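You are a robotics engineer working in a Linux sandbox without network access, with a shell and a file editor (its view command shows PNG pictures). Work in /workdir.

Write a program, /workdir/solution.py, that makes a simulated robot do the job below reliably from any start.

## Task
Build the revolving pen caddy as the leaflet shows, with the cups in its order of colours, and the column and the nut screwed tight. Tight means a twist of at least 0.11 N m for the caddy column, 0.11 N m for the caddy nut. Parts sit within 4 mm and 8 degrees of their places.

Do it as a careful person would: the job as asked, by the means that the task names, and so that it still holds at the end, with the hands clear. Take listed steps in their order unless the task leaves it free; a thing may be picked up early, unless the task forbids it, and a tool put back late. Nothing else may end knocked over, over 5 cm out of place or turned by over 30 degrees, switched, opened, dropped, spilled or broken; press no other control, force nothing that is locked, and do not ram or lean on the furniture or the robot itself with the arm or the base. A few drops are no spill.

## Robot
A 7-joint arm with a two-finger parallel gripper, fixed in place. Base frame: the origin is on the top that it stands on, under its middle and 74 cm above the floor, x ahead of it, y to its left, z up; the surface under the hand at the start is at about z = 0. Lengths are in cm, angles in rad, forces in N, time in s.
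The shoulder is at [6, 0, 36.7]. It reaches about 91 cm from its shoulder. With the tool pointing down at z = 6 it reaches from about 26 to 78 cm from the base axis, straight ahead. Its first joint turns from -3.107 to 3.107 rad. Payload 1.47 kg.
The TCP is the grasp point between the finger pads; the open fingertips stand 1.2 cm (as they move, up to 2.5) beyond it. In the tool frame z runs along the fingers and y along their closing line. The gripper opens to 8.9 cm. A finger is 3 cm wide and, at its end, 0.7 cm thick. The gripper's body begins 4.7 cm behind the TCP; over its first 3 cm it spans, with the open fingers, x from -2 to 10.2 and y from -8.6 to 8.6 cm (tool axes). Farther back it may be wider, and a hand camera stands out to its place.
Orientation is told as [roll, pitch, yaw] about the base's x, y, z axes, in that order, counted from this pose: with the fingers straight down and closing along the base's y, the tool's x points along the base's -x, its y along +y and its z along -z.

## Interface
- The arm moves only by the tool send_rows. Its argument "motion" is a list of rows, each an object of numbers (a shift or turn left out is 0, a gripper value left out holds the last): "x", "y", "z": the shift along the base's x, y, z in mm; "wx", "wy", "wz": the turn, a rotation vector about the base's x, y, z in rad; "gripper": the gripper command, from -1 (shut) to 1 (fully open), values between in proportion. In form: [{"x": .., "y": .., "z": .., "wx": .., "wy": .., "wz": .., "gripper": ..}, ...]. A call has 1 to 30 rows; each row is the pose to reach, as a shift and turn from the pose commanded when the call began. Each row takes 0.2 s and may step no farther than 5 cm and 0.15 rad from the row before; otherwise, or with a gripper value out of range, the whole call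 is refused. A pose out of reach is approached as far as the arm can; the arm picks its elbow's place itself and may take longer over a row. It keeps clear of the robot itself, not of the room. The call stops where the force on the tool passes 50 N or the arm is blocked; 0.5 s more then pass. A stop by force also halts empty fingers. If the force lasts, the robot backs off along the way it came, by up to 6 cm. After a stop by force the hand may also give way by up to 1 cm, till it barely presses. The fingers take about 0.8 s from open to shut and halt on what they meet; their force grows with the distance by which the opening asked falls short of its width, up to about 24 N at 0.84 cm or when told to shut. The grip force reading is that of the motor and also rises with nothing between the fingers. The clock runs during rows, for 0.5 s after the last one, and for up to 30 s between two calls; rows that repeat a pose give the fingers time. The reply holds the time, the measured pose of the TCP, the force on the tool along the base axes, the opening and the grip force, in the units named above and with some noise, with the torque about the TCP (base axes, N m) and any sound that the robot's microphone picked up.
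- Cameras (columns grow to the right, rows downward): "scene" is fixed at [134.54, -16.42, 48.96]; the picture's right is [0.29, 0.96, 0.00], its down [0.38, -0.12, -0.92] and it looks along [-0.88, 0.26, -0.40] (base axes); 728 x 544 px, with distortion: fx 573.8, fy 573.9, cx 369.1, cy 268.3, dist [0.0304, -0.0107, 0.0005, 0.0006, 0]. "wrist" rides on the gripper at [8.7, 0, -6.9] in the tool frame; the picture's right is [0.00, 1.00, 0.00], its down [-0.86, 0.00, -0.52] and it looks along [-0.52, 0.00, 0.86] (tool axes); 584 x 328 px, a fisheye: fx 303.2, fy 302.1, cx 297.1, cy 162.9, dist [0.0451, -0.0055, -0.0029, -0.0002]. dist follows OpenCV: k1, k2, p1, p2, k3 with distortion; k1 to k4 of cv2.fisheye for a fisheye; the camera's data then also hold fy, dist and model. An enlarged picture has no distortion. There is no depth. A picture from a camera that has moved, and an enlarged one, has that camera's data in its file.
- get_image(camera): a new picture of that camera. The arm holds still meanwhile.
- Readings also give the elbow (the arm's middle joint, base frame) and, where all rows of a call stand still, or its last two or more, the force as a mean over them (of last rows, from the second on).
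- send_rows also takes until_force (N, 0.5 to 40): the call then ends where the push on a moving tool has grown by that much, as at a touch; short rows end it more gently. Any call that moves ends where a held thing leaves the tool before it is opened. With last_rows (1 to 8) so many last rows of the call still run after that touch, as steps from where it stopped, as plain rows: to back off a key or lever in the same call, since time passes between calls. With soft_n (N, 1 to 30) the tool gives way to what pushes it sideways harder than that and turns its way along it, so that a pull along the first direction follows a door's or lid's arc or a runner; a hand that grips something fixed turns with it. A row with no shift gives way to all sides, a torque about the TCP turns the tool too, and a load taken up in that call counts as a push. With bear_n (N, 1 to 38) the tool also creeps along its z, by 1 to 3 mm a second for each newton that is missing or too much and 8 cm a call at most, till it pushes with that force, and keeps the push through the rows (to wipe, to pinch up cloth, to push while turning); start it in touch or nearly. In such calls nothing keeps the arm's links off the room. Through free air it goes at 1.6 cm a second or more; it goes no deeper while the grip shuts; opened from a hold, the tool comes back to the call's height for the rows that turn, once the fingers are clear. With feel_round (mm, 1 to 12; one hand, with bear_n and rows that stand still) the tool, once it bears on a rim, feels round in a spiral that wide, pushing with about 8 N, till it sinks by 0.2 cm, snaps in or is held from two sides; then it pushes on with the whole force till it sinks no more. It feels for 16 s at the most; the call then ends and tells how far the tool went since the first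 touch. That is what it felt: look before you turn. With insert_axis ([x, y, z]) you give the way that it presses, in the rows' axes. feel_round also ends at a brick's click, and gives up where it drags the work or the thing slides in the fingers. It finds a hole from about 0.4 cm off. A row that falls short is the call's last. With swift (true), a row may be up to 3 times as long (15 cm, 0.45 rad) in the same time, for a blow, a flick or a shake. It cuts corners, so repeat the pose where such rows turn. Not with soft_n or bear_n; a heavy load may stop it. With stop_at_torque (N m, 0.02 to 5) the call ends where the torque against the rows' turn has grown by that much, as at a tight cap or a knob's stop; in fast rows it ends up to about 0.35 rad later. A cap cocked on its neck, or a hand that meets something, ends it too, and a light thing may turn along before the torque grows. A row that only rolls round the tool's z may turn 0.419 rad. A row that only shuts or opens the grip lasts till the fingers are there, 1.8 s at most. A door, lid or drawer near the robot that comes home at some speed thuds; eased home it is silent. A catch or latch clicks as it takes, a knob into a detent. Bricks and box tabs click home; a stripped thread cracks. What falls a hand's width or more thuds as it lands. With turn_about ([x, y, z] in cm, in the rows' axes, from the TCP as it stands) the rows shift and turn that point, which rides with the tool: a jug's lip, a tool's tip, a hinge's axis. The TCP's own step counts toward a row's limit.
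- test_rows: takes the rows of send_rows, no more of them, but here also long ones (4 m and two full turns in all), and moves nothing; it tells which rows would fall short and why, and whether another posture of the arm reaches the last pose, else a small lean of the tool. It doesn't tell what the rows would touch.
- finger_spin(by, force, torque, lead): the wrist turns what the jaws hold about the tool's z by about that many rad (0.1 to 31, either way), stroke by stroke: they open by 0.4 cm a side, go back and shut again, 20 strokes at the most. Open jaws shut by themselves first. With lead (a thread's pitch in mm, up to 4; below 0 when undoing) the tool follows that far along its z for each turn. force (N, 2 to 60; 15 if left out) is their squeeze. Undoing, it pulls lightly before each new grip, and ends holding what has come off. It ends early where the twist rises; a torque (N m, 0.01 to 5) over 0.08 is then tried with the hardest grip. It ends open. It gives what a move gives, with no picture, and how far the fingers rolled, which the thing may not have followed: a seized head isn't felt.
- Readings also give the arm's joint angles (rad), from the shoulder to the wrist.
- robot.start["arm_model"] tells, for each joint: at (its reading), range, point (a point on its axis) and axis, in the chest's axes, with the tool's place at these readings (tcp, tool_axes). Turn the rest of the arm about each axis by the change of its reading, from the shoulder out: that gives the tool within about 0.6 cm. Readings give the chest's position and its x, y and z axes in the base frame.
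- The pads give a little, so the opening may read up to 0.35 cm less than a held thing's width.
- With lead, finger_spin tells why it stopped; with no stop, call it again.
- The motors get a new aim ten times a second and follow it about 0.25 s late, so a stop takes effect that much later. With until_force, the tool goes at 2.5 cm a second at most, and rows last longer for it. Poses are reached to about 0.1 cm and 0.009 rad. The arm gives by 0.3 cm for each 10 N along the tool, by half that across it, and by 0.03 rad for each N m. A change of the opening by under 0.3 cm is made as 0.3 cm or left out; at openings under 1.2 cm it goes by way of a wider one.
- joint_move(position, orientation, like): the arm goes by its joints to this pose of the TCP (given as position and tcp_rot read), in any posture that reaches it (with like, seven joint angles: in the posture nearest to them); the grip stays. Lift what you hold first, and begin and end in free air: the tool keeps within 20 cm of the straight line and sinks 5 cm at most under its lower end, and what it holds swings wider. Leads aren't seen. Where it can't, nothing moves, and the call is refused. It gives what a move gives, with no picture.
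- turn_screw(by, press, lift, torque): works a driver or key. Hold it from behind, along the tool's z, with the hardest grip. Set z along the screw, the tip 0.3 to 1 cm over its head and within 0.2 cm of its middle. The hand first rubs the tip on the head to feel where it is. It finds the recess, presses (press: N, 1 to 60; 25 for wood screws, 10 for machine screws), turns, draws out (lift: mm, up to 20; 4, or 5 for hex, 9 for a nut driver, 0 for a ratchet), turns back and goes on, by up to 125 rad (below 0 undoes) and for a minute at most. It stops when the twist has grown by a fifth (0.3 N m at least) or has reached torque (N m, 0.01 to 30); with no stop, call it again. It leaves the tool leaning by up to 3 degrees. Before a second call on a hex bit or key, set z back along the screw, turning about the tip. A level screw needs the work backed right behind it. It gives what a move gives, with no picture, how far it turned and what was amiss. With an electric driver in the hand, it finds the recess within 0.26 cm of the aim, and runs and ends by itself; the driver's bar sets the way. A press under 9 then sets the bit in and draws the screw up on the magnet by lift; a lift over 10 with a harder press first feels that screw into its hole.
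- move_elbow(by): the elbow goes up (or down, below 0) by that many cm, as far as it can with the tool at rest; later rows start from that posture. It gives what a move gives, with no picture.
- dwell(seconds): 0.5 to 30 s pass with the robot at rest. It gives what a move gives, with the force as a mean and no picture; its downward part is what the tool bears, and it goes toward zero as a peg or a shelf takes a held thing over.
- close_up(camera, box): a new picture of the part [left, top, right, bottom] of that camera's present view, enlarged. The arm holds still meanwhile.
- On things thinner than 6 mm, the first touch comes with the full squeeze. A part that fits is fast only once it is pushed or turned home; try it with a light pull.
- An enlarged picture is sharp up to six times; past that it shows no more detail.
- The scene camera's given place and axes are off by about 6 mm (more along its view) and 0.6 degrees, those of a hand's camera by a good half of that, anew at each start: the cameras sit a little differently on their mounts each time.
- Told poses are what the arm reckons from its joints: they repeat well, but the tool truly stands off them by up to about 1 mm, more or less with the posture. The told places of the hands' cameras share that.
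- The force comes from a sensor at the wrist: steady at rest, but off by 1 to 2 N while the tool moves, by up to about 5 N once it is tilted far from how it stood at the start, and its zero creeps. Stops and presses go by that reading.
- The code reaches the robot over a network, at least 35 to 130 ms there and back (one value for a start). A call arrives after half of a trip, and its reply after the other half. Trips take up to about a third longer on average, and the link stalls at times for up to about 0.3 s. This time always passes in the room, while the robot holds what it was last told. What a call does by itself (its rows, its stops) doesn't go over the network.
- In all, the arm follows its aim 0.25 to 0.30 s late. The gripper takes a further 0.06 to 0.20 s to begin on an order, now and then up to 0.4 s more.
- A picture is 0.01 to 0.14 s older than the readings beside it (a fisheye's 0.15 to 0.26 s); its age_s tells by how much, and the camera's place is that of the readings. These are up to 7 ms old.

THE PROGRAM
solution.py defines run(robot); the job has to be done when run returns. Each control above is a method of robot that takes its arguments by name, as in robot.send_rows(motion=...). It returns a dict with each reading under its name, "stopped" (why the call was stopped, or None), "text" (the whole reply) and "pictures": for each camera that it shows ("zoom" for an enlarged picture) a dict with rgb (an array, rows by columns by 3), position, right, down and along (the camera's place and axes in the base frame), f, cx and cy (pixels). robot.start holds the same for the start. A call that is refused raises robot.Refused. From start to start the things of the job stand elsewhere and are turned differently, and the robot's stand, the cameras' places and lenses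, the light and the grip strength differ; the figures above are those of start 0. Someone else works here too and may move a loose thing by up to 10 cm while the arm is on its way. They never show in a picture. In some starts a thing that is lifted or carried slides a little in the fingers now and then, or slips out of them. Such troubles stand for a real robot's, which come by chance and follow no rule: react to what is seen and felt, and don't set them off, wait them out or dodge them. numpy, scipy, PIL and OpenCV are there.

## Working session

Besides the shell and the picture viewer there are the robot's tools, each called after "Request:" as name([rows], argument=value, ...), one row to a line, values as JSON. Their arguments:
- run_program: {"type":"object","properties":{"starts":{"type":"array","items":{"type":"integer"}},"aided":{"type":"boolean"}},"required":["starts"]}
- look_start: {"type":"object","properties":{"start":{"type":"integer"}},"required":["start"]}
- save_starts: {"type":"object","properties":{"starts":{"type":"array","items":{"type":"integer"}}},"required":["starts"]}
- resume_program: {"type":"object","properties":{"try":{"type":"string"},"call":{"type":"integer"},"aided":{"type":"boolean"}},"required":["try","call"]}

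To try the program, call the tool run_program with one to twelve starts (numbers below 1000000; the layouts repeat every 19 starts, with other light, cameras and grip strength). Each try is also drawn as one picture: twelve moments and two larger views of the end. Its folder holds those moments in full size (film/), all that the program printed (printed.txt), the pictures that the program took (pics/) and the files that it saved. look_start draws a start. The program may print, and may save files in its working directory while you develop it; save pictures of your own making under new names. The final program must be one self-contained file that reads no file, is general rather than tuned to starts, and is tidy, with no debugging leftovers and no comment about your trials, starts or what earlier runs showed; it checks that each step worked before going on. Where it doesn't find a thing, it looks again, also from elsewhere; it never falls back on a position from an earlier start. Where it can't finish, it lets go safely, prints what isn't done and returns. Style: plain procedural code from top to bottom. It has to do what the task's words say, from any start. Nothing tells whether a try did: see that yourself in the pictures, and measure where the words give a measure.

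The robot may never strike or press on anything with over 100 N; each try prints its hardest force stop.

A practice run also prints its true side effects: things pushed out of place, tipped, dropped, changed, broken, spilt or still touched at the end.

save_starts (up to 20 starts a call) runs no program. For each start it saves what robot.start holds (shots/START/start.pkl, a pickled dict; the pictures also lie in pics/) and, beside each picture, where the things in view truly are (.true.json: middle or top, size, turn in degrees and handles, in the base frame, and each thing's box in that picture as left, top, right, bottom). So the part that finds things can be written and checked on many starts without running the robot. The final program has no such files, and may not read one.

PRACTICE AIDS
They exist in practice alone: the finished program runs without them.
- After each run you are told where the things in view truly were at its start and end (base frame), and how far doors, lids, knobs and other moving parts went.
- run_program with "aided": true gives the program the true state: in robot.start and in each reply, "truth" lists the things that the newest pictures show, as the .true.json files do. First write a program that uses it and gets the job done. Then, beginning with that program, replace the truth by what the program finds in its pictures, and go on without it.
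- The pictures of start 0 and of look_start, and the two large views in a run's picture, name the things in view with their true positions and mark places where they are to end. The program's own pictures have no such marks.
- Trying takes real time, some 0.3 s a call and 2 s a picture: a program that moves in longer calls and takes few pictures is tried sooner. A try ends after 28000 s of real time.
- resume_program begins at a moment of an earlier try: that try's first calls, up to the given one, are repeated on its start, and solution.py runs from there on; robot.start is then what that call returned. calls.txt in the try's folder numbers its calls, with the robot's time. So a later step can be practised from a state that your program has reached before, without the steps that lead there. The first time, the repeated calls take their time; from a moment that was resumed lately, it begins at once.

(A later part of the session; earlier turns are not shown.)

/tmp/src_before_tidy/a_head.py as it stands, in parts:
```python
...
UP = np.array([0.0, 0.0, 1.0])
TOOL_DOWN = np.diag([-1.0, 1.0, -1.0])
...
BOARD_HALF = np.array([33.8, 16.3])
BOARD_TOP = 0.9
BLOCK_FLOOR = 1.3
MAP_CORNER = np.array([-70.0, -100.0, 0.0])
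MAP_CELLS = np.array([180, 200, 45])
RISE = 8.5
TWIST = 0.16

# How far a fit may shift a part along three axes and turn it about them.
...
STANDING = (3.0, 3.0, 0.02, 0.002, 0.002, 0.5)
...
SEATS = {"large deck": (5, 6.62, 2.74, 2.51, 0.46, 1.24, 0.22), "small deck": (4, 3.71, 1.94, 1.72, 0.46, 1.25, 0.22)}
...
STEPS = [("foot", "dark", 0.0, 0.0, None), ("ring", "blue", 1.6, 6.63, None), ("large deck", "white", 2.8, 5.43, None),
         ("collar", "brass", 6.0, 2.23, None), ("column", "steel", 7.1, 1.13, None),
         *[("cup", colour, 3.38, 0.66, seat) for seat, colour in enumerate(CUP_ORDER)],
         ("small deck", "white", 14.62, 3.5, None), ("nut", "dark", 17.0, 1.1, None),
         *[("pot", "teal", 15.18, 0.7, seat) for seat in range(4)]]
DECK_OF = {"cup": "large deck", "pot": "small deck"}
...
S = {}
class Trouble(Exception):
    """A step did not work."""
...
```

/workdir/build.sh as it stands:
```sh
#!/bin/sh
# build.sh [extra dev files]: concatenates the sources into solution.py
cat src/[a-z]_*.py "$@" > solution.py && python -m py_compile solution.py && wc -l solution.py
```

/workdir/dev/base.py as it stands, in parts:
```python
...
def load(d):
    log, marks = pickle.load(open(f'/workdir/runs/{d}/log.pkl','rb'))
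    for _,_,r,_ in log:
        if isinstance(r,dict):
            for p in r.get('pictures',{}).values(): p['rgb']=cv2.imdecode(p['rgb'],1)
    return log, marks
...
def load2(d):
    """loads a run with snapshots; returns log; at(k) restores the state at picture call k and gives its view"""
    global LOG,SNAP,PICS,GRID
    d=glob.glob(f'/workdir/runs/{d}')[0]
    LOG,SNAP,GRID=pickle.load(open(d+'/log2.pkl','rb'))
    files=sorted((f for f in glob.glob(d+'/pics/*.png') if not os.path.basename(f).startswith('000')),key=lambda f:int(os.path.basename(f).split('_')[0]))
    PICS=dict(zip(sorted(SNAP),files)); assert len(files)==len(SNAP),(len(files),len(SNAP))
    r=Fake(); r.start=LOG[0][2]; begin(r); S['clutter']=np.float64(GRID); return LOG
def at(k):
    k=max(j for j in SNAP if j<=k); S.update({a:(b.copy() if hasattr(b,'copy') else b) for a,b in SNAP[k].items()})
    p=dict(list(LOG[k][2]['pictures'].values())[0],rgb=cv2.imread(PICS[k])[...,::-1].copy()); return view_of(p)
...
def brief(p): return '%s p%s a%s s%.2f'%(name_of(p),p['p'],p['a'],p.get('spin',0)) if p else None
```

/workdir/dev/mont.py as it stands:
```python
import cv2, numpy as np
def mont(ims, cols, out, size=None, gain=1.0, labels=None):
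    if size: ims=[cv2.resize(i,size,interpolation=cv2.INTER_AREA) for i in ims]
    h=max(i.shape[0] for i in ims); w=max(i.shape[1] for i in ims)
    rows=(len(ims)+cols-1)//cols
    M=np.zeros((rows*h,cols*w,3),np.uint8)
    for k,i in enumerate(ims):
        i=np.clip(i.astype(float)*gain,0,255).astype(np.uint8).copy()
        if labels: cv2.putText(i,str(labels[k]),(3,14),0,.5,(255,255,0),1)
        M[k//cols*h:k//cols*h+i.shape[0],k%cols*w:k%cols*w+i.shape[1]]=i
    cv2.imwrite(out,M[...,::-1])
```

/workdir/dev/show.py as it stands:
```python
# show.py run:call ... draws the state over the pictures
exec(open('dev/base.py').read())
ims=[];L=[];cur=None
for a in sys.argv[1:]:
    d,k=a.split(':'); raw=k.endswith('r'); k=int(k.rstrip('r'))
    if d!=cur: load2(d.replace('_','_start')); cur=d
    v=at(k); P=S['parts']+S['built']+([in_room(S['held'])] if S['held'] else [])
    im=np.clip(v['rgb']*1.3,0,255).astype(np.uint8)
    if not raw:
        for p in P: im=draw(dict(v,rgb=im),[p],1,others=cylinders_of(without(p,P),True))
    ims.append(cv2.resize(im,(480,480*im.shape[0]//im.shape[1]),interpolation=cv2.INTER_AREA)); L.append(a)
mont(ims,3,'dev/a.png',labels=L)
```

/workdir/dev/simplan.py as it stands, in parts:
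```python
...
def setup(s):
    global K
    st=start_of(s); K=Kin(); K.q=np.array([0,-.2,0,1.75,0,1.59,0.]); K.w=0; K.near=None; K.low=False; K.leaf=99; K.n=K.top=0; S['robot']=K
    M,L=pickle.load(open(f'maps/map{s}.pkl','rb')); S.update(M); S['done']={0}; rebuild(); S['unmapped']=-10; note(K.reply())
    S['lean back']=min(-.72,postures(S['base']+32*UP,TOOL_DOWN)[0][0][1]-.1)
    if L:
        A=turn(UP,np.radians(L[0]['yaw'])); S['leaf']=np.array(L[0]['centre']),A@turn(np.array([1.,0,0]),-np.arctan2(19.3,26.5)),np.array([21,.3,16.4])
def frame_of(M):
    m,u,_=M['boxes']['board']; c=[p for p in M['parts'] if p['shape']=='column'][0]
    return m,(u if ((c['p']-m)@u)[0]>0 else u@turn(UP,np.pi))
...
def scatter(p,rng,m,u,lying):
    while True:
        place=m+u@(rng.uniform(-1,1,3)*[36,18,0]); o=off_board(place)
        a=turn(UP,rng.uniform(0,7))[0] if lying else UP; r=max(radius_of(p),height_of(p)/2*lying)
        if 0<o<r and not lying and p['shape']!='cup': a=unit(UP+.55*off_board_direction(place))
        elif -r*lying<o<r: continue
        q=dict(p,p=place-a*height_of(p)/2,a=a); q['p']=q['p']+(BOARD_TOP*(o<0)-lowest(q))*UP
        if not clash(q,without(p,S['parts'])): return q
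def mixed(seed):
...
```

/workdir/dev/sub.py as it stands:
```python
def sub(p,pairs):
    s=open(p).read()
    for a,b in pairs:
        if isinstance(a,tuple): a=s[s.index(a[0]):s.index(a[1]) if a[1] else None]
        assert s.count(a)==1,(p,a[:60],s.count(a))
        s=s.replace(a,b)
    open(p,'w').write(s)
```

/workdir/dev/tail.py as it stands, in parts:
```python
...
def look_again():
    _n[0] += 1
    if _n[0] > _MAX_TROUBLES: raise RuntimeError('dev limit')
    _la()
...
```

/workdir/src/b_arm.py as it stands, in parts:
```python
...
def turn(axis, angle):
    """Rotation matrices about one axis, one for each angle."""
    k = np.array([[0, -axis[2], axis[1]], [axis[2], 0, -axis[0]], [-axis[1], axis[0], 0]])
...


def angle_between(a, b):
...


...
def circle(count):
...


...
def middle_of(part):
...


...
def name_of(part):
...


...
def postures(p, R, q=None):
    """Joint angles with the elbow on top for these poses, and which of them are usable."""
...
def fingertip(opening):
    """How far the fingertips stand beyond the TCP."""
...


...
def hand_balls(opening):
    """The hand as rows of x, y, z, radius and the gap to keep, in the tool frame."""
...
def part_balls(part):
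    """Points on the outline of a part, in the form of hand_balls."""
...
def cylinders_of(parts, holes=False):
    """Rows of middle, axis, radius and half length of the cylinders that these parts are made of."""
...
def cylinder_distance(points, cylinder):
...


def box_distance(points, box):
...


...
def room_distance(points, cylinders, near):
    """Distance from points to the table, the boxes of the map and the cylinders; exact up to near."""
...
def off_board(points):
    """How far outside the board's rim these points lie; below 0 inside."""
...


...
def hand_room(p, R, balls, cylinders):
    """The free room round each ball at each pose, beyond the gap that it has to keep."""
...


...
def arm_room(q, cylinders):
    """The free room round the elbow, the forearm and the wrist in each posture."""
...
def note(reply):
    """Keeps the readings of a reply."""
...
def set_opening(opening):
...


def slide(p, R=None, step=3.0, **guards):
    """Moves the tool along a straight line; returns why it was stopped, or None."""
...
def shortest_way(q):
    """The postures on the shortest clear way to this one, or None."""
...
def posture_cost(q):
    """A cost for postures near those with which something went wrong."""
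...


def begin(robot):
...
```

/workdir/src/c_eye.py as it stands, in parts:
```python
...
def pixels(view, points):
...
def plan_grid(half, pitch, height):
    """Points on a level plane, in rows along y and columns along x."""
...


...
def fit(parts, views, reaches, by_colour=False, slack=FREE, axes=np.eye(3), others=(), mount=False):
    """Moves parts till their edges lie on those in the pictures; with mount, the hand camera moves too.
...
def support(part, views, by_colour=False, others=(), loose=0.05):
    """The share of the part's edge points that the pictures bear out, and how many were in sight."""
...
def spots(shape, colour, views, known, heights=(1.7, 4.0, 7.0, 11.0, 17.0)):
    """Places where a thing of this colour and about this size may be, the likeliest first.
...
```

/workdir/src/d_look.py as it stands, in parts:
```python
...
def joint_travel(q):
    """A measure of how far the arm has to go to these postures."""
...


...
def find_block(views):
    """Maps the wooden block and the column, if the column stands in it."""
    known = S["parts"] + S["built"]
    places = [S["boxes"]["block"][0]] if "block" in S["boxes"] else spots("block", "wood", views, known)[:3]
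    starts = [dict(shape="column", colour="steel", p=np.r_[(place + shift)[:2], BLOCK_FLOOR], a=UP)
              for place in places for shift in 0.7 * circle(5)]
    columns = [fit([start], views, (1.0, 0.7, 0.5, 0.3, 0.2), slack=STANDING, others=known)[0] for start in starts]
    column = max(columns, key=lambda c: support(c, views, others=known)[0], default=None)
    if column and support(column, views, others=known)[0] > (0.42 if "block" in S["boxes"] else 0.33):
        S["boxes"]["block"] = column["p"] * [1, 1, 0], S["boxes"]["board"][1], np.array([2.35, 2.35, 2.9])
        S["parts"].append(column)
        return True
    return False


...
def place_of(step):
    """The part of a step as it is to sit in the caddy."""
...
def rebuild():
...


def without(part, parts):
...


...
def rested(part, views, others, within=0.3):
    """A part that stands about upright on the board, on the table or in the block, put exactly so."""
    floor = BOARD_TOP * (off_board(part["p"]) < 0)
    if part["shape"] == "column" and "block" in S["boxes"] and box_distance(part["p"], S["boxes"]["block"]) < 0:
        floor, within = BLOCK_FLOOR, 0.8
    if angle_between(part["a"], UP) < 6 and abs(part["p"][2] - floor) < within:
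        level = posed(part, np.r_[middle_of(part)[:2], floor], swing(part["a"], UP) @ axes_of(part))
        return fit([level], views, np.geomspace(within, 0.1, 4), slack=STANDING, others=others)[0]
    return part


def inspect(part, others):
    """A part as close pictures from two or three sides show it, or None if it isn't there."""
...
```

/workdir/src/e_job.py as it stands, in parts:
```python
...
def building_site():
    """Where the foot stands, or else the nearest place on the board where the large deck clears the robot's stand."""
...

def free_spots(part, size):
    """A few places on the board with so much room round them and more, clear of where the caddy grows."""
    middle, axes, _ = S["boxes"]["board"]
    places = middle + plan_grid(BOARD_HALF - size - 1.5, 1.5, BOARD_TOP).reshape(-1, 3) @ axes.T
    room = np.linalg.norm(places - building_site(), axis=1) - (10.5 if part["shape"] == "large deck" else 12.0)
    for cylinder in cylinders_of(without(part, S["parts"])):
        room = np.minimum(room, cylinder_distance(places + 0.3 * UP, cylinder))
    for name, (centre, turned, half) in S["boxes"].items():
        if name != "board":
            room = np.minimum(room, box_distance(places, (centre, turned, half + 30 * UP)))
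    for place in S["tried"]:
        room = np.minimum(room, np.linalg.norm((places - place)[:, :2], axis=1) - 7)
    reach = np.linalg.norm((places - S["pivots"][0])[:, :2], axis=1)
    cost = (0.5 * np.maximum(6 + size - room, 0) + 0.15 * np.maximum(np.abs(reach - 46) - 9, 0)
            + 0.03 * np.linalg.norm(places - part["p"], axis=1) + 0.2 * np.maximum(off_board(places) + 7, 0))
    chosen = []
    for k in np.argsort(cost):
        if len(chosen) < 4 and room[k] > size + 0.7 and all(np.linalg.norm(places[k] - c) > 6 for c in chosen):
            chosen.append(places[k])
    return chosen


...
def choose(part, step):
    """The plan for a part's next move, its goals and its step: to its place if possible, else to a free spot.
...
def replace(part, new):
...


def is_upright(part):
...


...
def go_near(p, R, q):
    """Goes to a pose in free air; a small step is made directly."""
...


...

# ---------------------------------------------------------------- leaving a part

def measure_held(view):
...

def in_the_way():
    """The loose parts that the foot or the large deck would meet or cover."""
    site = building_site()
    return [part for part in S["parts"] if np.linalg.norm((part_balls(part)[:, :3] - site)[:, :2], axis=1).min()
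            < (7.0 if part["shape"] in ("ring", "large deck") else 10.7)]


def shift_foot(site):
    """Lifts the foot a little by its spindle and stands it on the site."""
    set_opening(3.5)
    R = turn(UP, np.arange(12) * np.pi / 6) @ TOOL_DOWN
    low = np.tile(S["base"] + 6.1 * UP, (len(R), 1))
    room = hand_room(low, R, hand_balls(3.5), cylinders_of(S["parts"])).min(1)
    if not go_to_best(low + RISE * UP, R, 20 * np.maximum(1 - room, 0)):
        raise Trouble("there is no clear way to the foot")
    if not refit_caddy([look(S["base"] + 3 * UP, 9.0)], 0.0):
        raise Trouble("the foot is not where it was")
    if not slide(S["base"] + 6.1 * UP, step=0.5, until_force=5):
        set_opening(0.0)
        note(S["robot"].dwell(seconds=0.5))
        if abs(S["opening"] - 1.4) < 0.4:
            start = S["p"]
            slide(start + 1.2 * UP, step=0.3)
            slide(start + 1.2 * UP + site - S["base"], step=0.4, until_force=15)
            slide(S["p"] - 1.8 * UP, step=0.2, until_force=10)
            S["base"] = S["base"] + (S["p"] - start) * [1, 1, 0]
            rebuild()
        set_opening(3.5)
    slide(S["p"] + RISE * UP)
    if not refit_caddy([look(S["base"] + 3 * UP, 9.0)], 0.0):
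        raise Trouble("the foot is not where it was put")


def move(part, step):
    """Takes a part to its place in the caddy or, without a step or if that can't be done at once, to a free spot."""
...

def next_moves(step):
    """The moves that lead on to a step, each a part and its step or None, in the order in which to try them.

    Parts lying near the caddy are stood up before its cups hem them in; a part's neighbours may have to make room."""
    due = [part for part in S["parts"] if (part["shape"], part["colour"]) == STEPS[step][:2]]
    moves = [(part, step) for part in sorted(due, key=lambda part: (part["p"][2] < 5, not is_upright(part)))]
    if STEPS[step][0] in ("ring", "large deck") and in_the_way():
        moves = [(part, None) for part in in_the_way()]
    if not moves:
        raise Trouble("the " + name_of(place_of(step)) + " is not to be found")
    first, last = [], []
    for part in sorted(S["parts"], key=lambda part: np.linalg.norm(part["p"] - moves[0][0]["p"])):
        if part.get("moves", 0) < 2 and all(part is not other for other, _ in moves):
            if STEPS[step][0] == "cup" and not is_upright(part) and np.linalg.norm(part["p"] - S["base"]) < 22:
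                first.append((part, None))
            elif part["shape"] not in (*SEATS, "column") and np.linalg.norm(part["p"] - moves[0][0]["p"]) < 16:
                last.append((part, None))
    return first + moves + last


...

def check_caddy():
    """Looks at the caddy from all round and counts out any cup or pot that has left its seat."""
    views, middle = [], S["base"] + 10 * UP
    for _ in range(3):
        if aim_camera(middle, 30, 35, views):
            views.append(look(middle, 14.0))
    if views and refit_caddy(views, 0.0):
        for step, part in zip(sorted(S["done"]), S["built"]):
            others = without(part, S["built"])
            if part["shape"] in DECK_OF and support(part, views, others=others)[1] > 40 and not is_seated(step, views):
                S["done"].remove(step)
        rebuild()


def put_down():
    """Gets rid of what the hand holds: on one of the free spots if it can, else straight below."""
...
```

```bash
cd /workdir && cat > dev/t51.py <<'E'
exec(open('dev/base.py').read())
for run,k in (('83',351),('83',375),('83',401),('87',188),('87',213)):
    log=load2('014_start'+run); 
    while not log[k][2].get('stopped'): k+=1
    at(k); note(log[k][2]); B=hand_balls(S['opening']); P=S['p']+B[:,:3]@S['R'].T
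    out=[]
    for p in S['parts']+S['built']:
        d=np.min([cylinder_distance(P,c) for c in cylinders_of([p])],0)-B[:,3]; out.append((d.min(),name_of(p),B[d.argmin()][:4]))
    for n,b in S['boxes'].items():
        d=box_distance(P,b)-B[:,3]; out.append((d.min(),n,B[d.argmin()][:4]))
    print(run,k,S['p'],'q',S['q'],'short %.2f'%(np.linalg.norm([log[k][1]['motion'][-1][c] for c in 'xyz'])/10-np.linalg.norm(S['p']-log[k-1][2]['position'])),'torque',log[k][2]['wrist_torque'], 'arm %.1f'%arm_room(S['q'][None],cylinders_of(S['parts']+S['built']))[0])
    for d,n,b in sorted(out,key=lambda o:o[0])[:4]: print('    %.2f'%d,n,b)
E
python dev/t51.py; python dev/show.py 014_83:348 014_87:186 014_76:209
```

```text
83 351 [34.15 34.51  4.72] q [ 0.96  0.51 -0.07  2.35 -0.49  0.24 -0.04] short 0.46 torque [0.1, -0.22, 0.0] arm 9.5
    0.27 block [-1.15  2.58  1.96  0.35]
    0.33 nut [0.38 2.58 1.96 0.35]
    0.69 pot [0.4  3.18 1.06 0.42]
    1.07 board [ 1.15 -2.58  1.96  0.35]
83 375 [35.12 34.25  5.68] q [ 0.75  0.53  0.07  2.21  0.22  0.52 -0.78] short 1.45 torque [0.09, -0.22, -0.03] arm 12.9
    0.22 block [-1.15  2.44  1.99  0.35]
    0.34 pot [0.4  3.04 1.09 0.42]
    0.90 nut [-0.38  2.44  1.99  0.35]
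    2.00 board [1.15 2.44 1.99 0.35]
83 401 [34.61 34.34  5.22] q [ 0.88  0.5  -0.    2.31  0.01  0.33  2.61] short 1.06 torque [0.07, -0.19, -0.01] arm 10.6
    0.19 block [ 1.15 -2.63  1.95  0.35]
    0.44 pot [-0.4  -3.23  1.05  0.42]
    0.90 nut [-0.38  2.63  1.95  0.35]
    1.98 board [-1.15 -2.63  1.95  0.35]
87 188 [15.84 42.72  4.89] q [ 1.29  0.48  0.06  2.42  0.15  0.14 -2.23] short 0.65 torque [0.04, -0.02, -0.01] arm 12.3
    0.30 block [1.15 2.62 1.95 0.35]
    0.82 nut [0.38 2.62 1.95 0.35]
    1.40 board [ 1.15 -2.62  1.95  0.35]
    2.15 large deck [-0.4  -3.22  0.2   0.42]
87 213 [15.65 42.75  4.95] q [1.31 0.48 0.04 2.41 0.18 0.16 0.91] short 0.70 torque [0.01, -0.05, -0.01] arm 12.0
    0.28 block [-1.15 -2.48  1.98  0.35]
    0.61 nut [-0.38  2.48  1.98  0.35]
    1.46 board [1.15 2.48 1.98 0.35]
    2.39 large deck [0.4  3.08 0.23 0.42]
```

View /workdir/dev/a.png

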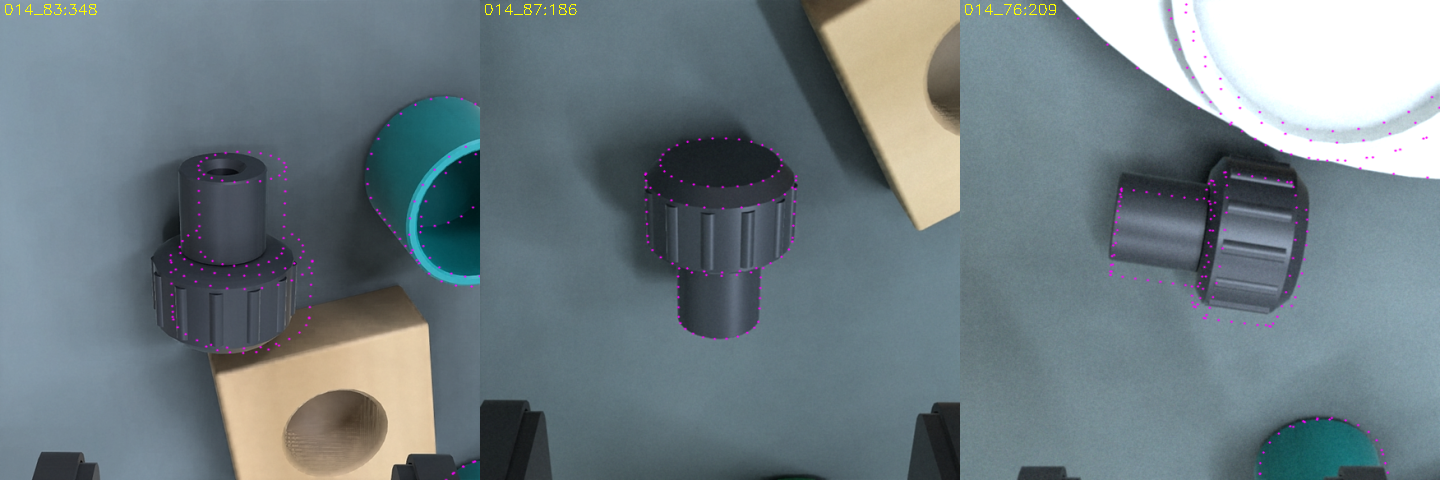

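```bash
cd /workdir && cat > dev/t52.py <<'E'
exec(open('dev/base.py').read())
ims=[]
for run,k,true in (('83',348,[36.5,30]),('87',186,[11.6,47.0]),('83',None,[36.5,30])):
    log=load2('014_start'+run)
    if k is None:
        k=[int(l.split()[0]) for l in open(f'runs/014_start{run}/events.txt') if 'measure column' in l][0]
    v=at(k); m,u,h=S['boxes']['block']; print(run,m,true,np.degrees(np.arctan2(u[1,0],u[0,0])),[brief(p) for p in S['parts'] if p['shape']=='column'])
    # plan views at the block's top, on a 1 cm grid round the true centre
    g=np.r_[true,0]+plan_grid((4,4),0.02,2.9)@u.T
    im=np.clip(cv2.remap(v['rgb'],pixels(v,g).astype(np.float32),None,cv2.INTER_LINEAR)*1.2,0,255).astype(np.uint8)
    for t in range(0,401,50): im[t,::3]=im[::3,t]=(255,0,0)
    c=((m-np.r_[true,0])@u)[:2]; cv2.rectangle(im,tuple(int(x) for x in 200+50*(c-2.35)),tuple(int(x) for x in 200+50*(c+2.35)),(255,0,255),1)
    ims.append(im)
mont(ims,3,'dev/a.png')
E
python dev/t52.py
```

```text
83 [36.54 30.01  0.  ] [36.5, 30] 90.03749362769543 []
87 [11.84 47.11  0.  ] [11.6, 47.0] 135.0155825021926 []
83 [36.54 30.01  0.  ] [36.5, 30] 90.03749362769543 ['column p[36.54 30.01  1.31] a[0. 0. 1.] s-0.00']
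```

View /workdir/dev/a.png

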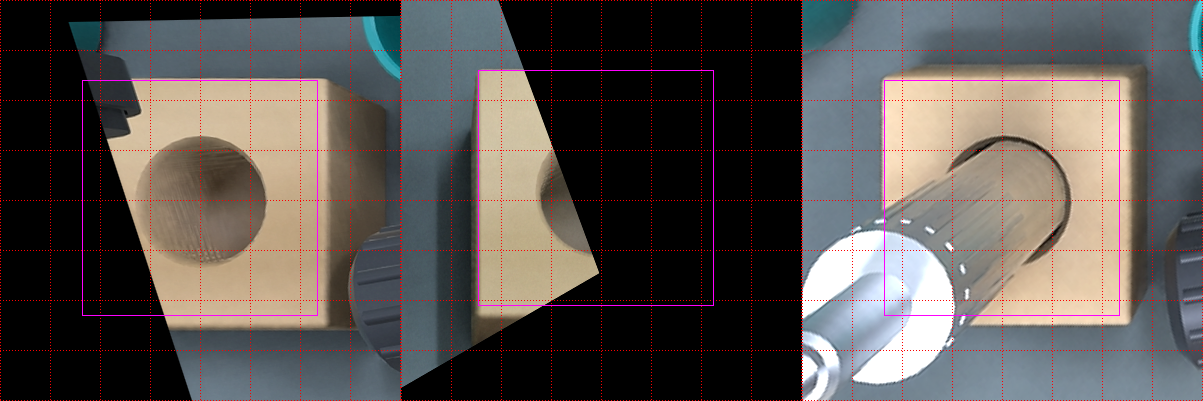

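```bash
cd /workdir && cat > /tmp/ed.py <<'E'
import sys; sys.path.insert(0,'/workdir/dev')
from sub import sub
sub('src/a_head.py',[
('BLOCK_FLOOR = 1.3\n','BLOCK_HALF = np.array([2.65, 2.65, 3.0])\nBLOCK_FLOOR = 1.3\n'),
('RISE = 8.5\n','RISE = 8.5\nPUSH = 5.0\n'),
])
sub('src/d_look.py',[
('''    places = [S["boxes"]["block"][0]] if "block" in S["boxes"] else spots("block", "wood", views, known)[:3]
''','''    places = [S["boxes"]["block"][0]] if "block" in S["boxes"] else spots("block", "wood", views, known, [2.5])
'''),
('''              for place in places for shift in 0.7 * circle(5)]
''','''              for place in [place for place in places if off_board(place) < -2][:3] for shift in 0.7 * circle(5)]
'''),
('''S["boxes"]["board"][1], np.array([2.35, 2.35, 2.9])''','''S["boxes"]["board"][1], BLOCK_HALF'''),
('''        return fit([level], views, np.geomspace(within, 0.1, 4), slack=STANDING, others=others)[0]
    return part
''','''        part, = fit([level], views, np.geomspace(within, 0.1, 4), slack=STANDING, others=others)
        if floor == BLOCK_FLOOR:
            S["boxes"]["block"] = part["p"] * [1, 1, 0], *S["boxes"]["block"][1:]
    return part
'''),
])
sub('src/e_job.py',[
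(('def free_spots(part, size):','    for place in S["tried"]:'),'''def floor_room(places, part):
    """How far places on the board are from the other parts, the block, the stand and where the caddy grows."""
    room = np.linalg.norm(places - building_site(), axis=1) - (10.5 if part["shape"] == "large deck" else 12.0)
    for cylinder in cylinders_of(without(part, S["parts"])):
        room = np.minimum(room, cylinder_distance(places + 0.3 * UP, cylinder))
    for name, (middle, axes, half) in S["boxes"].items():
        if name != "board":
            room = np.minimum(room, box_distance(places, (middle, axes, half + 30 * UP)))
    return room


def free_spots(part, size):
    """A few places on the board with so much room round them and more."""
    middle, axes, _ = S["boxes"]["board"]
    places = middle + plan_grid(BOARD_HALF - size - 1.5, 1.5, BOARD_TOP).reshape(-1, 3) @ axes.T
    room = floor_room(places, part)
'''),
('''# ---------------------------------------------------------------- leaving a part
''','''def pushes_of(part):
    """The tool's poses behind a part, with the fingertips low, and the way in which each would push it."""
    leans = [np.eye(3)] + [turn(axis, angle) for angle in (0.3, 0.6) for axis in circle(8)]
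    points, floor = part_balls(part)[:, :3] - middle_of(part), BOARD_TOP * (off_board(middle_of(part)) < 2)
    poses = []
    for way, lean, roll in itertools.product(circle(24), leans, np.arange(4) * np.pi / 2):
        R = lean @ turn(UP, np.arctan2(way[1], way[0]) + roll) @ TOOL_DOWN
        tip = np.r_[(middle_of(part) + way * (np.min(points @ way) - 2.2))[:2], floor + 0.35 + abs(R[2]) @ [1.5, 0.7, 0]]
        poses.append((tip - fingertip(0.0) * R[:, 2], R, way))
    return map(np.array, zip(*poses))


def best_push(part):
    """The pose, the way and the posture above it that push a part to where it has most room."""
    p, R, ways = pushes_of(part)
    others, start = cylinders_of(without(part, S["parts"]) + S["built"]), middle_of(part) * [1, 1, 0] + BOARD_TOP * UP
    ends = start + PUSH * ways
    cost = angle_between(R[:, :, 2], -UP) / 20 - np.minimum(floor_room(ends, part), 6)
    cost -= 2 * np.abs(ways @ part["a"])
    fine = off_board(ends) < max(off_board(start), -4) + 0.3
    for share in (0.3, 0.6, 1.0):
        points = part_balls(part)[:, :3] + 0.3 * UP + share * PUSH * ways[:, None]
        fine &= room_distance(points, others, 9.0).min(1) > -0.05
    for ahead, rise in ((0, RISE), (0, 5), (0, 2), (0, 0), (PUSH / 2, 0), (PUSH + 1, 0), (PUSH, 4), (PUSH, RISE)):
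        if fine.any():
            at, around = p + ahead * ways + rise * UP, others if ahead else np.vstack([others, cylinders_of([part])])
            q, usable = postures(at[fine], R[fine])
            cost[fine] += 0.1 * posture_cost(q) + 0.05 * joint_travel(q) + np.maximum(np.abs(q[:, 6]) - 2.5, 0)
            fine[fine] = (usable & (arm_room(q, others) > 0)
                          & (hand_room(at[fine], R[fine], hand_balls(0.0), around).min(1) > 0))
    if not fine.any() or part.get("moves", 0) > 4:
        raise Trouble("the " + name_of(part) + " can be neither gripped nor pushed")
    k = np.argmin(np.where(fine, cost, np.inf))
    return p[k], R[k], ways[k], postures(p[k] + RISE * UP, R[k])[0][0]


def push_clear(part):
    """Slides a part that can't be gripped a little way with the shut fingers, and measures it anew."""
    p, R, way, q = best_push(part)
    set_opening(0.0)
    go_near(p + RISE * UP, R, q)
    if slide(p, R, 0.5, until_force=5) or slide(p + (PUSH + 1) * way, R, 0.25, until_force=6):
        S["shunned"].append(q)
    gone = max((S["p"] - p) @ way - 1, 0)
    slide(p + gone * way + S["p"] * UP - p * UP, R)
    slide(S["p"] + RISE * UP, step=1.5)
    pushed = dict(part, p=part["p"] + gone * way, moves=part.get("moves", 0) + 1)
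    pushed = replace(part, pushed)
    replace(pushed, inspect(pushed, without(pushed, S["parts"]) + S["built"]))


# ---------------------------------------------------------------- leaving a part
'''),
(('def in_the_way():','def shift_foot('),'''def in_the_way():
    """The loose parts that the foot or the large deck would meet, cover or hem in."""
    site, near = building_site(), []
    for part in S["parts"]:
        gap = np.linalg.norm((part_balls(part)[:, :3] - site)[:, :2], axis=1).min()
        if gap < (7.0 if part["shape"] in ("ring", "large deck") else 10.7 if is_upright(part) else 12.7):
            near.append(part)
    return near


'''),
(('def next_moves(step):','def check_caddy():'),'''def due_moves(step):
    """The moves that a step calls for, each a part and its step, or None for a free spot."""
    if STEPS[step][0] in ("ring", "large deck") and in_the_way():
        return [(part, None) for part in in_the_way()]
    due = [part for part in S["parts"] if (part["shape"], part["colour"]) == STEPS[step][:2]]
    if not due:
        raise Trouble("the " + name_of(place_of(step)) + " is not to be found")
    return [(part, step) for part in sorted(due, key=lambda part: (part["p"][2] < 5, not is_upright(part)))]


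def parts_near(place, distance, but):
    """The small loose parts near a place that haven't been shifted much, the nearest first, save those of some moves."""
    parts = [part for part in S["parts"] if part["shape"] not in (*SEATS, "column") and part.get("moves", 0) < 2
             and np.linalg.norm(part["p"] - place) < distance and all(part is not other for other, _ in but)]
    return sorted(parts, key=lambda part: np.linalg.norm(part["p"] - place))


def make_one(moves):
    """Makes the first of these moves for which there is a grip; tells whether there was one."""
    for part, step in moves:
        with contextlib.suppress(NoGrip):
            move(part, step)
            return True
    return False


def has_grip_alone(part):
    """Whether a part could be gripped if no other loose part were near."""
    parts, S["parts"] = S["parts"], [part]
    try:
        return bool(choose(part, None))
    except NoGrip:
        return False
    finally:
        S["parts"] = parts


def advance(step):
    """Makes the next move towards a step.

    Parts lying near the caddy are stood up before its cups hem them in.  Where a part can't be
    gripped, its neighbours make room, or else it is pushed clear."""
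    if building_site() is not S["base"] and not in_the_way():
        shift_foot(building_site())
        return
    moves = due_moves(step)
    near = parts_near(S["base"], 22, moves) * (STEPS[step][0] == "cup")
    if not make_one([(part, None) for part in near if not is_upright(part)] + moves):
        moves = due_moves(step)
        stuck = moves[0][0]
        if not (has_grip_alone(stuck) and make_one([(part, None) for part in parts_near(stuck["p"], 16, moves)])):
            push_clear(stuck)


'''),
])
E
python /tmp/ed.py && ./build.sh && awk 'length>120 {print FILENAME": "FNR": "length}' src/*.py; sed -n 70,120p dev/simplan.py
```

```text
1902 solution.py
src/e_job.py: 297: 121
src/e_job.py: 572: 121
def mixed(seed):
    rng=np.random.default_rng(seed); i,j=rng.integers(19,size=2); setup(j)
    M=pickle.load(open(f'maps/map{i}.pkl','rb'))[0]; m0,u0=frame_of(M); m,u=frame_of(S); A=u@u0.T
    S['parts']=[posed(p,m+A@(p['p']-m0),A@axes_of(p)) for p in M['parts']]
    for p in list(S['parts']):
        if p['shape'] in SEATS or p['shape']=='column': continue
        if clash(p,without(p,S['parts'])) or rng.random()<.25:
            replace(p,scatter(p,rng,m,u,p['shape']=='nut' or (p['shape'] in DECK_OF and rng.random()<.3)))
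    return i,j
_lg=let_go
def let_go(goal,screwed=False):
    r=_lg(goal,screwed)
    if 7<angle_between(r['a'],UP)<40: r.update(p=middle_of(r)*[1,1,0]+BOARD_TOP*UP,a=UP)
    return r
def simulate(s):
    global OUT
    tag=mixed(s) if s>18 else setup(s)
    OUT=[]; t=time.time(); fails=0
    for k in range(45):
        if len(S['done'])==len(STEPS): break
        step=steps_left()[0]
        try: advance(step)
        except Trouble as e:
            OUT.append('!!'+str(e)); fails+=1
            pickle.dump(({k:v for k,v in S.items() if k!='robot'},K.q),open(f'/tmp/fail{s}_{fails}.pkl','wb'))
            if S['held']: S['held']=None
            else:
                due=[p for p in S['parts'] if (p['shape'],p['colour'])==STEPS[step][:2]]
                if due: S['parts']=without(due[0],S['parts'])
            S['done'].add(step); rebuild()
    if s>18: OUT=[o for o in OUT if '!!' in o or '_' in o]+[str(k)]
    print(s,tag and tuple(map(int,tag)),'cpu',round(time.time()-t),'leaf',round(K.leaf,1),'; '.join(OUT),flush=True)
def failure(s,n=1):
    setup(int(np.random.default_rng(s).integers(19,size=2)[1]) if s>18 else s); M,K.q=pickle.load(open(f'/tmp/fail{s}_{n}.pkl','rb')); S.update(M); K.w=S['opening']
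for s in map(int,sys.argv[1:] if __name__=="__main__" else []): simulate(s)
```

```bash
cd /workdir && cat > /tmp/ed.py <<'E'
import sys; sys.path.insert(0,'/workdir/dev')
from sub import sub
sub('src/e_job.py',[
('''        tip = np.r_[(middle_of(part) + way * (np.min(points @ way) - 2.2))[:2], floor + 0.35 + abs(R[2]) @ [1.5, 0.7, 0]]
''','''        tip = middle_of(part) + way * (np.min(points @ way) - 2.2)
        tip[2] = floor + 0.35 + np.abs(R[2]) @ [1.5, 0.7, 0]
'''),
('''    """The pose, the way and the posture above it that push a part to where it has most room."""''',
'''    """The tool's pose and the way that push a part to where it has most room, or None."""'''),
(('''    if not fine.any() or part.get("moves", 0) > 4:''','''# ---------------------------------------------------------------- leaving a part'''),
'''    k = np.argmin(np.where(fine, cost, np.inf))
    return (p[k], R[k], ways[k]) if fine[k] else None


def push_clear(part):
    """Slides a part a little way with the shut fingers and measures it anew; tells whether there was a way to."""
    push = part.get("moves", 0) < 5 and best_push(part)
    if not push:
        return False
    p, R, way = push
    q = postures(p + RISE * UP, R)[0][0]
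    set_opening(0.0)
    go_near(p + RISE * UP, R, q)
    if slide(p, R, 0.5, until_force=5) or slide(p + (PUSH + 1) * way, R, 0.25, until_force=6):
        S["shunned"].append(q)
    gone = max((S["p"] - p) @ way, 0)
    slide(S["p"] - min(gone, 1) * way)
    slide(S["p"] + RISE * UP, step=1.5)
    part = replace(part, dict(part, p=part["p"] + max(gone - 1, 0) * way, moves=part.get("moves", 0) + 1))
    replace(part, inspect(part, without(part, S["parts"]) + S["built"]))
    return True


'''),
('''    """The small loose parts near a place that haven't been shifted much, the nearest first, save those of some moves."""''',
'''    """The small loose parts near a place that were seldom shifted, the nearest first, but not those of some moves."""'''),
(('''    if building_site() is not S["base"] and not in_the_way():
        shift_foot''','def check_caddy():'),'''    if building_site() is not S["base"] and not in_the_way():
        shift_foot(building_site())
        return
    moves = due_moves(step)
    near = parts_near(S["base"], 22, moves) if STEPS[step][0] == "cup" else []
    if make_one([(part, None) for part in near if not is_upright(part)] + moves):
        return
    moves = due_moves(step)
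    stuck = moves[0][0]
    if not has_grip_alone(stuck) and push_clear(stuck):
        return
    if not make_one([(part, None) for part in parts_near(stuck["p"], 16, moves)]) and not push_clear(stuck):
        raise Trouble("the " + name_of(stuck) + " can be neither gripped nor pushed")


'''),
])
s=open('dev/simplan.py').read()
s=s.replace("def simulate(s):","""_pc=push_clear
def push_clear(part):
    p0=middle_of(part); t=time.time(); r=_pc(part); OUT.append('PUSH_%s %s %.0fs'%(name_of(part),r and '%.0f'%angle_between(S['R'][:,2],-UP),time.time()-t)); return r
def hem(seed):
    # a part lies or stands close to the caddy or the block when its step is due
    rng=np.random.default_rng(seed); j=int(rng.integers(19)); setup(j)
    S['base']=building_site(); step=int(rng.choice([3,6,8,9,11,11,11,12,15])); S['done']=set(range(step)); S['spins']={'large deck':rng.uniform(0,7),'small deck':0.}; rebuild()
    for k in range(1,step): S['parts']=without([p for p in S['parts'] if (p['shape'],p['colour'])==STEPS[k][:2]][0],S['parts'])
    part=[p for p in S['parts'] if (p['shape'],p['colour'])==STEPS[step][:2]][0]
    S['parts']=[p for p in S['parts'] if p is part or all(p is not o for o in in_the_way())]
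    m,u=frame_of(S); lying=part['shape']=='nut' or (part['shape'] in DECK_OF and rng.random()<.6); block=rng.random()<.3
    while True:
        q=scatter(part,rng,m,u,lying); B=part_balls(q)[:,:3]
        if (box_distance(B,S['boxes']['block']).min()<.7) if block else np.linalg.norm((B-S['base'])[:,:2],axis=1).min()<10.5: break
    replace(part,q); return (j,step,block,lying,round(np.linalg.norm((middle_of(q)-S['base'])[:2]))),step
def simulate(s):""").replace("    tag=mixed(s) if s>18 else setup(s)\n","    tag,last=hem(s) if s>=1000 else (mixed(s) if s>18 else setup(s),15)\n").replace("if len(S['done'])==len(STEPS): break","if len(S['done'])>last: break")
open('dev/simplan.py','w').write(s)
E
python /tmp/ed.py && ./build.sh && awk 'length>120 {print FILENAME": "FNR": "length}' src/*.py; (timeout 550 python dev/simplan.py $(seq 1000 1011) > /tmp/sp1.txt 2>&1 & timeout 550 python dev/simplan.py $(seq 1012 1023) > /tmp/sp2.txt 2>&1; wait); cat /tmp/sp1.txt /tmp/sp2.txt | cut -c1-190
```

```text
1908 solution.py
Traceback (most recent call last):
  File "/workdir/dev/simplan.py", line 119, in <module>
    for s in map(int,sys.argv[1:] if __name__=="__main__" else []): simulate(s)
                                                                    ~~~~~~~~^^^
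  File "/workdir/dev/simplan.py", line 101, in simulate
    tag,last=hem(s) if s>=1000 else (mixed(s) if s>18 else setup(s),15)
             ~~~^^^
  File "/workdir/dev/simplan.py", line 94, in hem
    m,u=frame_of(S); lying=part['shape']=='nut' or (part['shape'] in DECK_OF and rng.random()<.6); block=rng.random()<.3
        ~~~~~~~~^^^
  File "/workdir/dev/simplan.py", line 54, in frame_of
    m,u,_=M['boxes']['board']; c=[p for p in M['parts'] if p['shape']=='column'][0]
                                 ~~~~~~~~~~~~~~~~~~~~~~~~~~~~~~~~~~~~~~~~~~~~~~~^^^
IndexError: list index out of range
Traceback (most recent call last):
  File "/workdir/dev/simplan.py", line 119, in <module>
    for s in map(int,sys.argv[1:] if __name__=="__main__" else []): simulate(s)
                                                                    ~~~~~~~~^^^
  File "/workdir/dev/simplan.py", line 101, in simulate
    tag,last=hem(s) if s>=1000 else (mixed(s) if s>18 else setup(s),15)
             ~~~^^^
  File "/workdir/dev/simplan.py", line 94, in hem
    m,u=frame_of(S); lying=part['shape']=='nut' or (part['shape'] in DECK_OF and rng.random()<.6); block=rng.random()<.3
        ~~~~~~~~^^^
  File "/workdir/dev/simplan.py", line 54, in frame_of
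    m,u,_=M['boxes']['board']; c=[p for p in M['parts'] if p['shape']=='column'][0]
                                 ~~~~~~~~~~~~~~~~~~~~~~~~~~~~~~~~~~~~~~~~~~~~~~~^^^
IndexError: list index out of range
```

```bash
cd /workdir && sed -i "s/^    m,u=frame_of(S); lying=/    m,u,_=S['boxes']['board']; lying=/; s/^    M,L=pickle.load(open(f'maps\/map{s}.pkl','rb')); S.update(M);/&S['boxes']['block']=(*S['boxes']['block'][:2],BLOCK_HALF);/" dev/simplan.py; (timeout 550 python dev/simplan.py $(seq 1000 1011) > /tmp/sp1.txt 2>&1 & timeout 550 python dev/simplan.py $(seq 1012 1023) > /tmp/sp2.txt 2>&1; wait); cat /tmp/sp1.txt /tmp/sp2.txt | cut -c1-190
```

```text
1000 (3, 11, 0, 1, 10) cpu 2 leaf 48.3 !!there is no clear way there; 1
1001 (17, 11, 1, 1, 18) cpu 18 leaf 24.2 nut_ 23>10; 3
1002 (11, 9, 0, 0, 12) cpu 20 leaf 6.9 nut_ 7>5; 3
1003 (5, 6, 0, 1, 14) cpu 13 leaf 35.4 3
1004 (13, 3, 1, 0, 19) cpu 4 leaf 21.0 1
1005 (8, 3, 1, 0, 20) cpu 1 leaf 99 1
1006 (9, 9, 1, 1, 15) cpu 5 leaf 6.7 2
1007 (1, 3, 0, 0, 10) cpu 114 leaf 9.9 PUSH_collar False 1s; nut_ 1>0; PUSH_collar False 1s; PUSH_collar False 1s; PUSH_collar False 1s; PUSH_collar False 1s; PUSH_collar False 1s; PUSH_coll
1008 (6, 6, 0, 1, 15) cpu 8 leaf 14.0 2
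1009 (13, 3, 1, 0, 27) cpu 4 leaf 23.9 1
1010 (13, 3, 0, 0, 12) cpu 4 leaf 18.8 1
1011 (5, 8, 1, 1, 18) cpu 15 leaf 9.9 3
1012 (14, 8, 0, 1, 13) cpu 11 leaf 99 2
1013 (2, 12, 0, 0, 12) cpu 0 leaf 99 1
1014 (11, 9, 0, 0, 10) cpu 5 leaf 8.0 2
1015 (10, 9, 1, 0, 23) cpu 1 leaf 99 1
1016 (12, 8, 0, 1, 14) cpu 26 leaf 99 redcup_ 20>10; 3
1017 (18, 15, 0, 0, 12) cpu 5 leaf 24.5 1
1018 (16, 11, 0, 1, 12) cpu 8 leaf 99 2
1019 (6, 6, 0, 1, 13) cpu 9 leaf 19.3 2
1020 (16, 11, 1, 1, 18) cpu 5 leaf 99 2
1021 (3, 9, 1, 0, 16) cpu 22 leaf 6.8 nut_ 2>0; 3
1022 (16, 3, 0, 0, 11) cpu 12 leaf 99 2
1023 (4, 9, 0, 0, 11) cpu 4 leaf 99 1
```

```bash
cd /workdir && cat > dev/t53.py <<'E'
import sys; sys.argv=sys.argv[:1]
exec(open('dev/simplan.py').read())
OUT=[]
def why(part):
    p,R,ways=pushes_of(part); others=cylinders_of(without(part,S['parts'])+S['built']); start=middle_of(part)*[1,1,0]+BOARD_TOP*UP
    fine=off_board(start+PUSH*ways)<max(off_board(start),-4)+.3; n=[fine.sum()]
    for share in (.3,.6,1.):
        fine&=room_distance(part_balls(part)[:,:3]+.3*UP+share*PUSH*ways[:,None],others,9.).min(1)>-.05; n.append(fine.sum())
    for ahead,rise in ((0,RISE),(0,5),(0,2),(0,0),(PUSH/2,0),(PUSH+1,0),(PUSH,4),(PUSH,RISE)):
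        if fine.any():
            at,around=p+ahead*ways+rise*UP,others if ahead else np.vstack([others,cylinders_of([part])]); q,us=postures(at[fine],R[fine])
            fine[fine]=us&(arm_room(q,others)>0)&(hand_room(at[fine],R[fine],hand_balls(0.),around).min(1)>0); n.append(fine.sum())
    print('  counts',*n)
for s in (1000,1007):
    tag,step=hem(s); part=due_moves(step)[0][0]; print(s,brief(part),'base',S['base'],'r',np.linalg.norm((middle_of(part)-S['base'])[:2])); why(part)
    try:
        (p,R,q),g,d=choose(part,step); print('  plan',p,angle_between(R[:,2],-UP),q,shortest_way(q) is not None)
    except NoGrip as e: print('  ',e)
load2('014_start76'); at(485); part=due_moves(11)[0][0]; print(brief(part),np.linalg.norm((middle_of(part)-S['base'])[:2])); why(part); b=best_push(part); print(b and (b[0],angle_between(b[1][:,2],-UP),b[2]))
at(44); print([name_of(p) for p in in_the_way()])
E
python dev/t53.py
```

```text
1000 nut p[31.8   3.04  2.37] a[-0.7  -0.71  0.  ] s0.29 base [36.35 10.11  0.9 ] r 10.229497084043324
  counts 1020 476 408 408 43 13 4 3 0
  plan [29.21  0.16  4.03] 35.382499811063134 [-0.31 -0.24 -0.02  3.07  1.41  0.59  0.73] False
1007 collar p[28.41 19.51  0.9 ] a[0. 0. 1.] s0.00 base [31.56 10.13  0.9 ] r 9.889222844599725
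  counts 1428 1428 1156 884 762 709 213 129 11 0
   there is no way to grip the collar
nut p[56.3   2.25  2.38] a[0.64 0.77 0.01] s0.09 12.283831627980057
  counts 1632 1632 1632 1224 644 491 358 287 192 97 97 97
(array([60.12,  6.88,  4.  ]), np.float64(17.188733853924703), array([-0.5 , -0.87,  0.  ]))
['pot', 'nut']
```

```bash
cd /workdir && sed -i 's/for angle in (0.3, 0.6) for axis in circle(8)/for angle in (0.3, 0.6, 0.9) for axis in circle(8)/' src/e_job.py && cat > dev/t50.py <<'E'
exec(open('dev/base.py').read())
for d in sys.argv[1:]:
    run=os.path.basename(d); log=load2(run)
    ks=[k for k in sorted(SNAP) if log[k][0]=='get_image'][:7]
    V=[at(k) for k in ks]
    kk=[k for k in sorted(SNAP) if SNAP[k]['parts']][0]; at(kk)
    S['parts']=[p for p in S['parts'] if p['shape']!='column']; S['boxes'].pop('block',None)
    m,u,_=S['boxes']['board']
    ok=find_block(V); c=S['parts'][-1]; b=(c['p']-m)@u; b=b*np.sign(b[0])
    print(run[9:],int(ok),'%.1f'%np.linalg.norm(b[:2]-[20,-5]),'%.2f'%support(c,V,others=without(c,S['parts'])+S['built'])[0],end=' | ')
E
(python dev/t50.py runs/014_* runs/012_* > /tmp/a.txt 2>&1 & (python dev/t50.py runs/013_start{39,40,41,43,44,47,48,52,56,57,74} runs/011_*; python dev/simplan.py 1007) > /tmp/b.txt 2>&1; wait); cat /tmp/a.txt /tmp/b.txt | cut -c1-900
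```

```text
76 1 0.1 0.51 | 78 1 0.7 0.41 | 79 1 0.1 0.58 | 81 1 0.3 0.51 | 83 1 0.1 0.66 | 85 1 0.7 0.58 | 86 1 0.1 0.59 | 87 1 0.1 0.57 | 89 1 0.1 0.64 | 90 1 0.1 0.60 | 23 1 0.0 0.60 | 26 1 0.1 0.63 | 27 1 0.1 0.54 | 29 1 0.1 0.55 | 30 1 0.5 0.38 | 31 1 0.2 0.60 | 34 1 0.2 0.60 | 35 1 0.1 0.61 | 37 1 0.1 0.60 | 38 1 0.1 0.55 | 51 1 0.1 0.61 | 55 1 0.2 0.52 | 39 1 0.1 0.56 | 40 1 0.2 0.59 | 41 1 0.3 0.49 | 43 1 0.3 0.66 | 44 1 0.1 0.65 | 47 1 0.0 0.60 | 48 1 0.1 0.60 | 52 1 0.1 0.58 | 56 1 0.1 0.63 | 57 1 0.0 0.53 | 74 1 0.3 0.52 | 19 1 0.1 0.50 | 20 1 0.0 0.60 | 21 1 0.1 0.57 | 22 1 0.0 0.56 | 24 1 0.1 0.57 | 25 1 0.2 0.59 | 28 1 0.1 0.50 | 32 1 0.1 0.58 | 33 1 0.3 0.43 | 36 1 0.1 0.65 | 1007 (1, 3, 0, 0, 10) cpu 113 leaf 9.9 PUSH_collar False 1s; nut_ 1>0; PUSH_collar False 1s; PUSH_collar False 1s; PUSH_collar False 1s; PUSH_collar False 1s; PUSH_collar False 1s; PUSH_collar False 1s; !!the col
```

```bash
cd /workdir && cat > dev/resume.py <<'E'


# ---- development only: goes on from a recorded state
def run(robot):
    import pickle
    log, snap, grid = pickle.load(open('/workdir/runs/014_start76/log2.pkl', 'rb'))
    now = robot.start
    robot.start = dict(log[0][2], **{k: now[k] for k in ('position', 'joint angles', 'tcp_rot', 'grip_width', 'contact_force')})
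    begin(robot)
    S.update(snap[max(k for k in snap if k <= 488)]); S['clutter'] = np.float64(grid); note(now)
    S['parts'] = [dict(p, moves=0) for p in S['parts']]
    for _ in range(4):
        if 11 not in S['done']:
            try:
                advance(11)
            except Trouble as t:
                print(t); put_down(); look_again()
E
sed -i 's/^_watch(.follow.*/&\n_watch("push_clear", lambda r, p: (_desc(p), r, S["p"]))/' dev/tail.py; ./build.sh dev/resume.py dev/tail.py; sed -n '485,490p' runs/014_start76/calls.txt
```

```text
1998 solution.py
485 945.0 s get_image
486 948.2 s joint_move
487 949.3 s dwell
488 949.4 s close_up
489 956.8 s send_rows
490 958.5 s joint_move
```

Request:
resume_program(try="014_start76", call=488, aided=true)

```text
start 76: the program ran to its end; ended at 1289 s after 98 calls; force stops 0; side effects: none; picture: runs/015_start76/film.png
truly, at the start (base frame, cm): bearing ring middle [49.8, 1.1, 1.5], turned 2.0 degrees; large deck middle [26.5, 14.5, 2.5], turned 0.0 degrees; brass collar middle [25.8, 0.1, 1.4], turned -91.0 degrees; small deck middle [36.5, -1.5, 2.1], turned 0.0 degrees; red pen cup middle [70.6, 17.0, 4.9], turned -125.0 degrees; yellow pen cup middle [52.9, -5.8, 4.9], turned -32.0 degrees; green pen cup middle [82.7, -3.7, 4.9], turned 72.0 degrees; blue pen cup middle [79.0, 20.5, 4.9], turned 0.0 degrees; orange pen cup middle [79.8, 4.4, 4.9], turned -138.0 degrees; clip pot middle [62.5, 14.3, 2.4], turned 128.0 degrees; clip pot middle [40.5, 10.0, 2.4], turned -87.0 degrees; clip pot middle [64.2, -9.6, 1.9], turned 150.0 degrees; clip pot middle [65.3, 2.5, 2.4], turned 139.0 degrees; caddy column middle [70.0, 3.5, 6.8], turned 0.0 degrees; caddy nut middle [57.8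, 3.5, 2.4], turned -131.0 degrees
truly, at the end (base frame, cm): large deck middle [50.0, 13.5, 5.3], turned 36.0 degrees; small deck middle [50.0, 13.5, 16.7], turned 56.0 degrees; red pen cup middle [43.8, 15.5, 8.3], turned -178.0 degrees; yellow pen cup middle [46.2, 8.1, 8.3], turned 22.0 degrees; green pen cup middle [54.0, 8.2, 8.3], turned -100.0 degrees; blue pen cup middle [56.3, 15.5, 8.3], turned 132.0 degrees; orange pen cup middle [50.0, 20.1, 8.3], turned 141.0 degrees; clip pot middle [70.2, 14.9, 2.4], turned 128.0 degrees; clip pot middle [43.3, -4.8, 2.4], turned -127.0 degrees; clip pot middle [53.8, -4.7, 2.4], turned 176.0 degrees; clip pot middle [62.9, -1.8, 2.4], turned 138.0 degrees; caddy column middle [50.0, 13.5, 13.5], turned 24.0 degrees; caddy nut middle [50.0, 13.5, 19.8], turned -145.0 degrees; caddy foot middle [50.0, 13.5, 5.0], turned 0.0 degrees; caddy kit board middle [50.0, 8.5, 1.5], turned 0.0 degrees; leaflet middle [74.1, 45.1, 13.3], turned -12.0 degrees
done 12 calls 99 cpu 37
```

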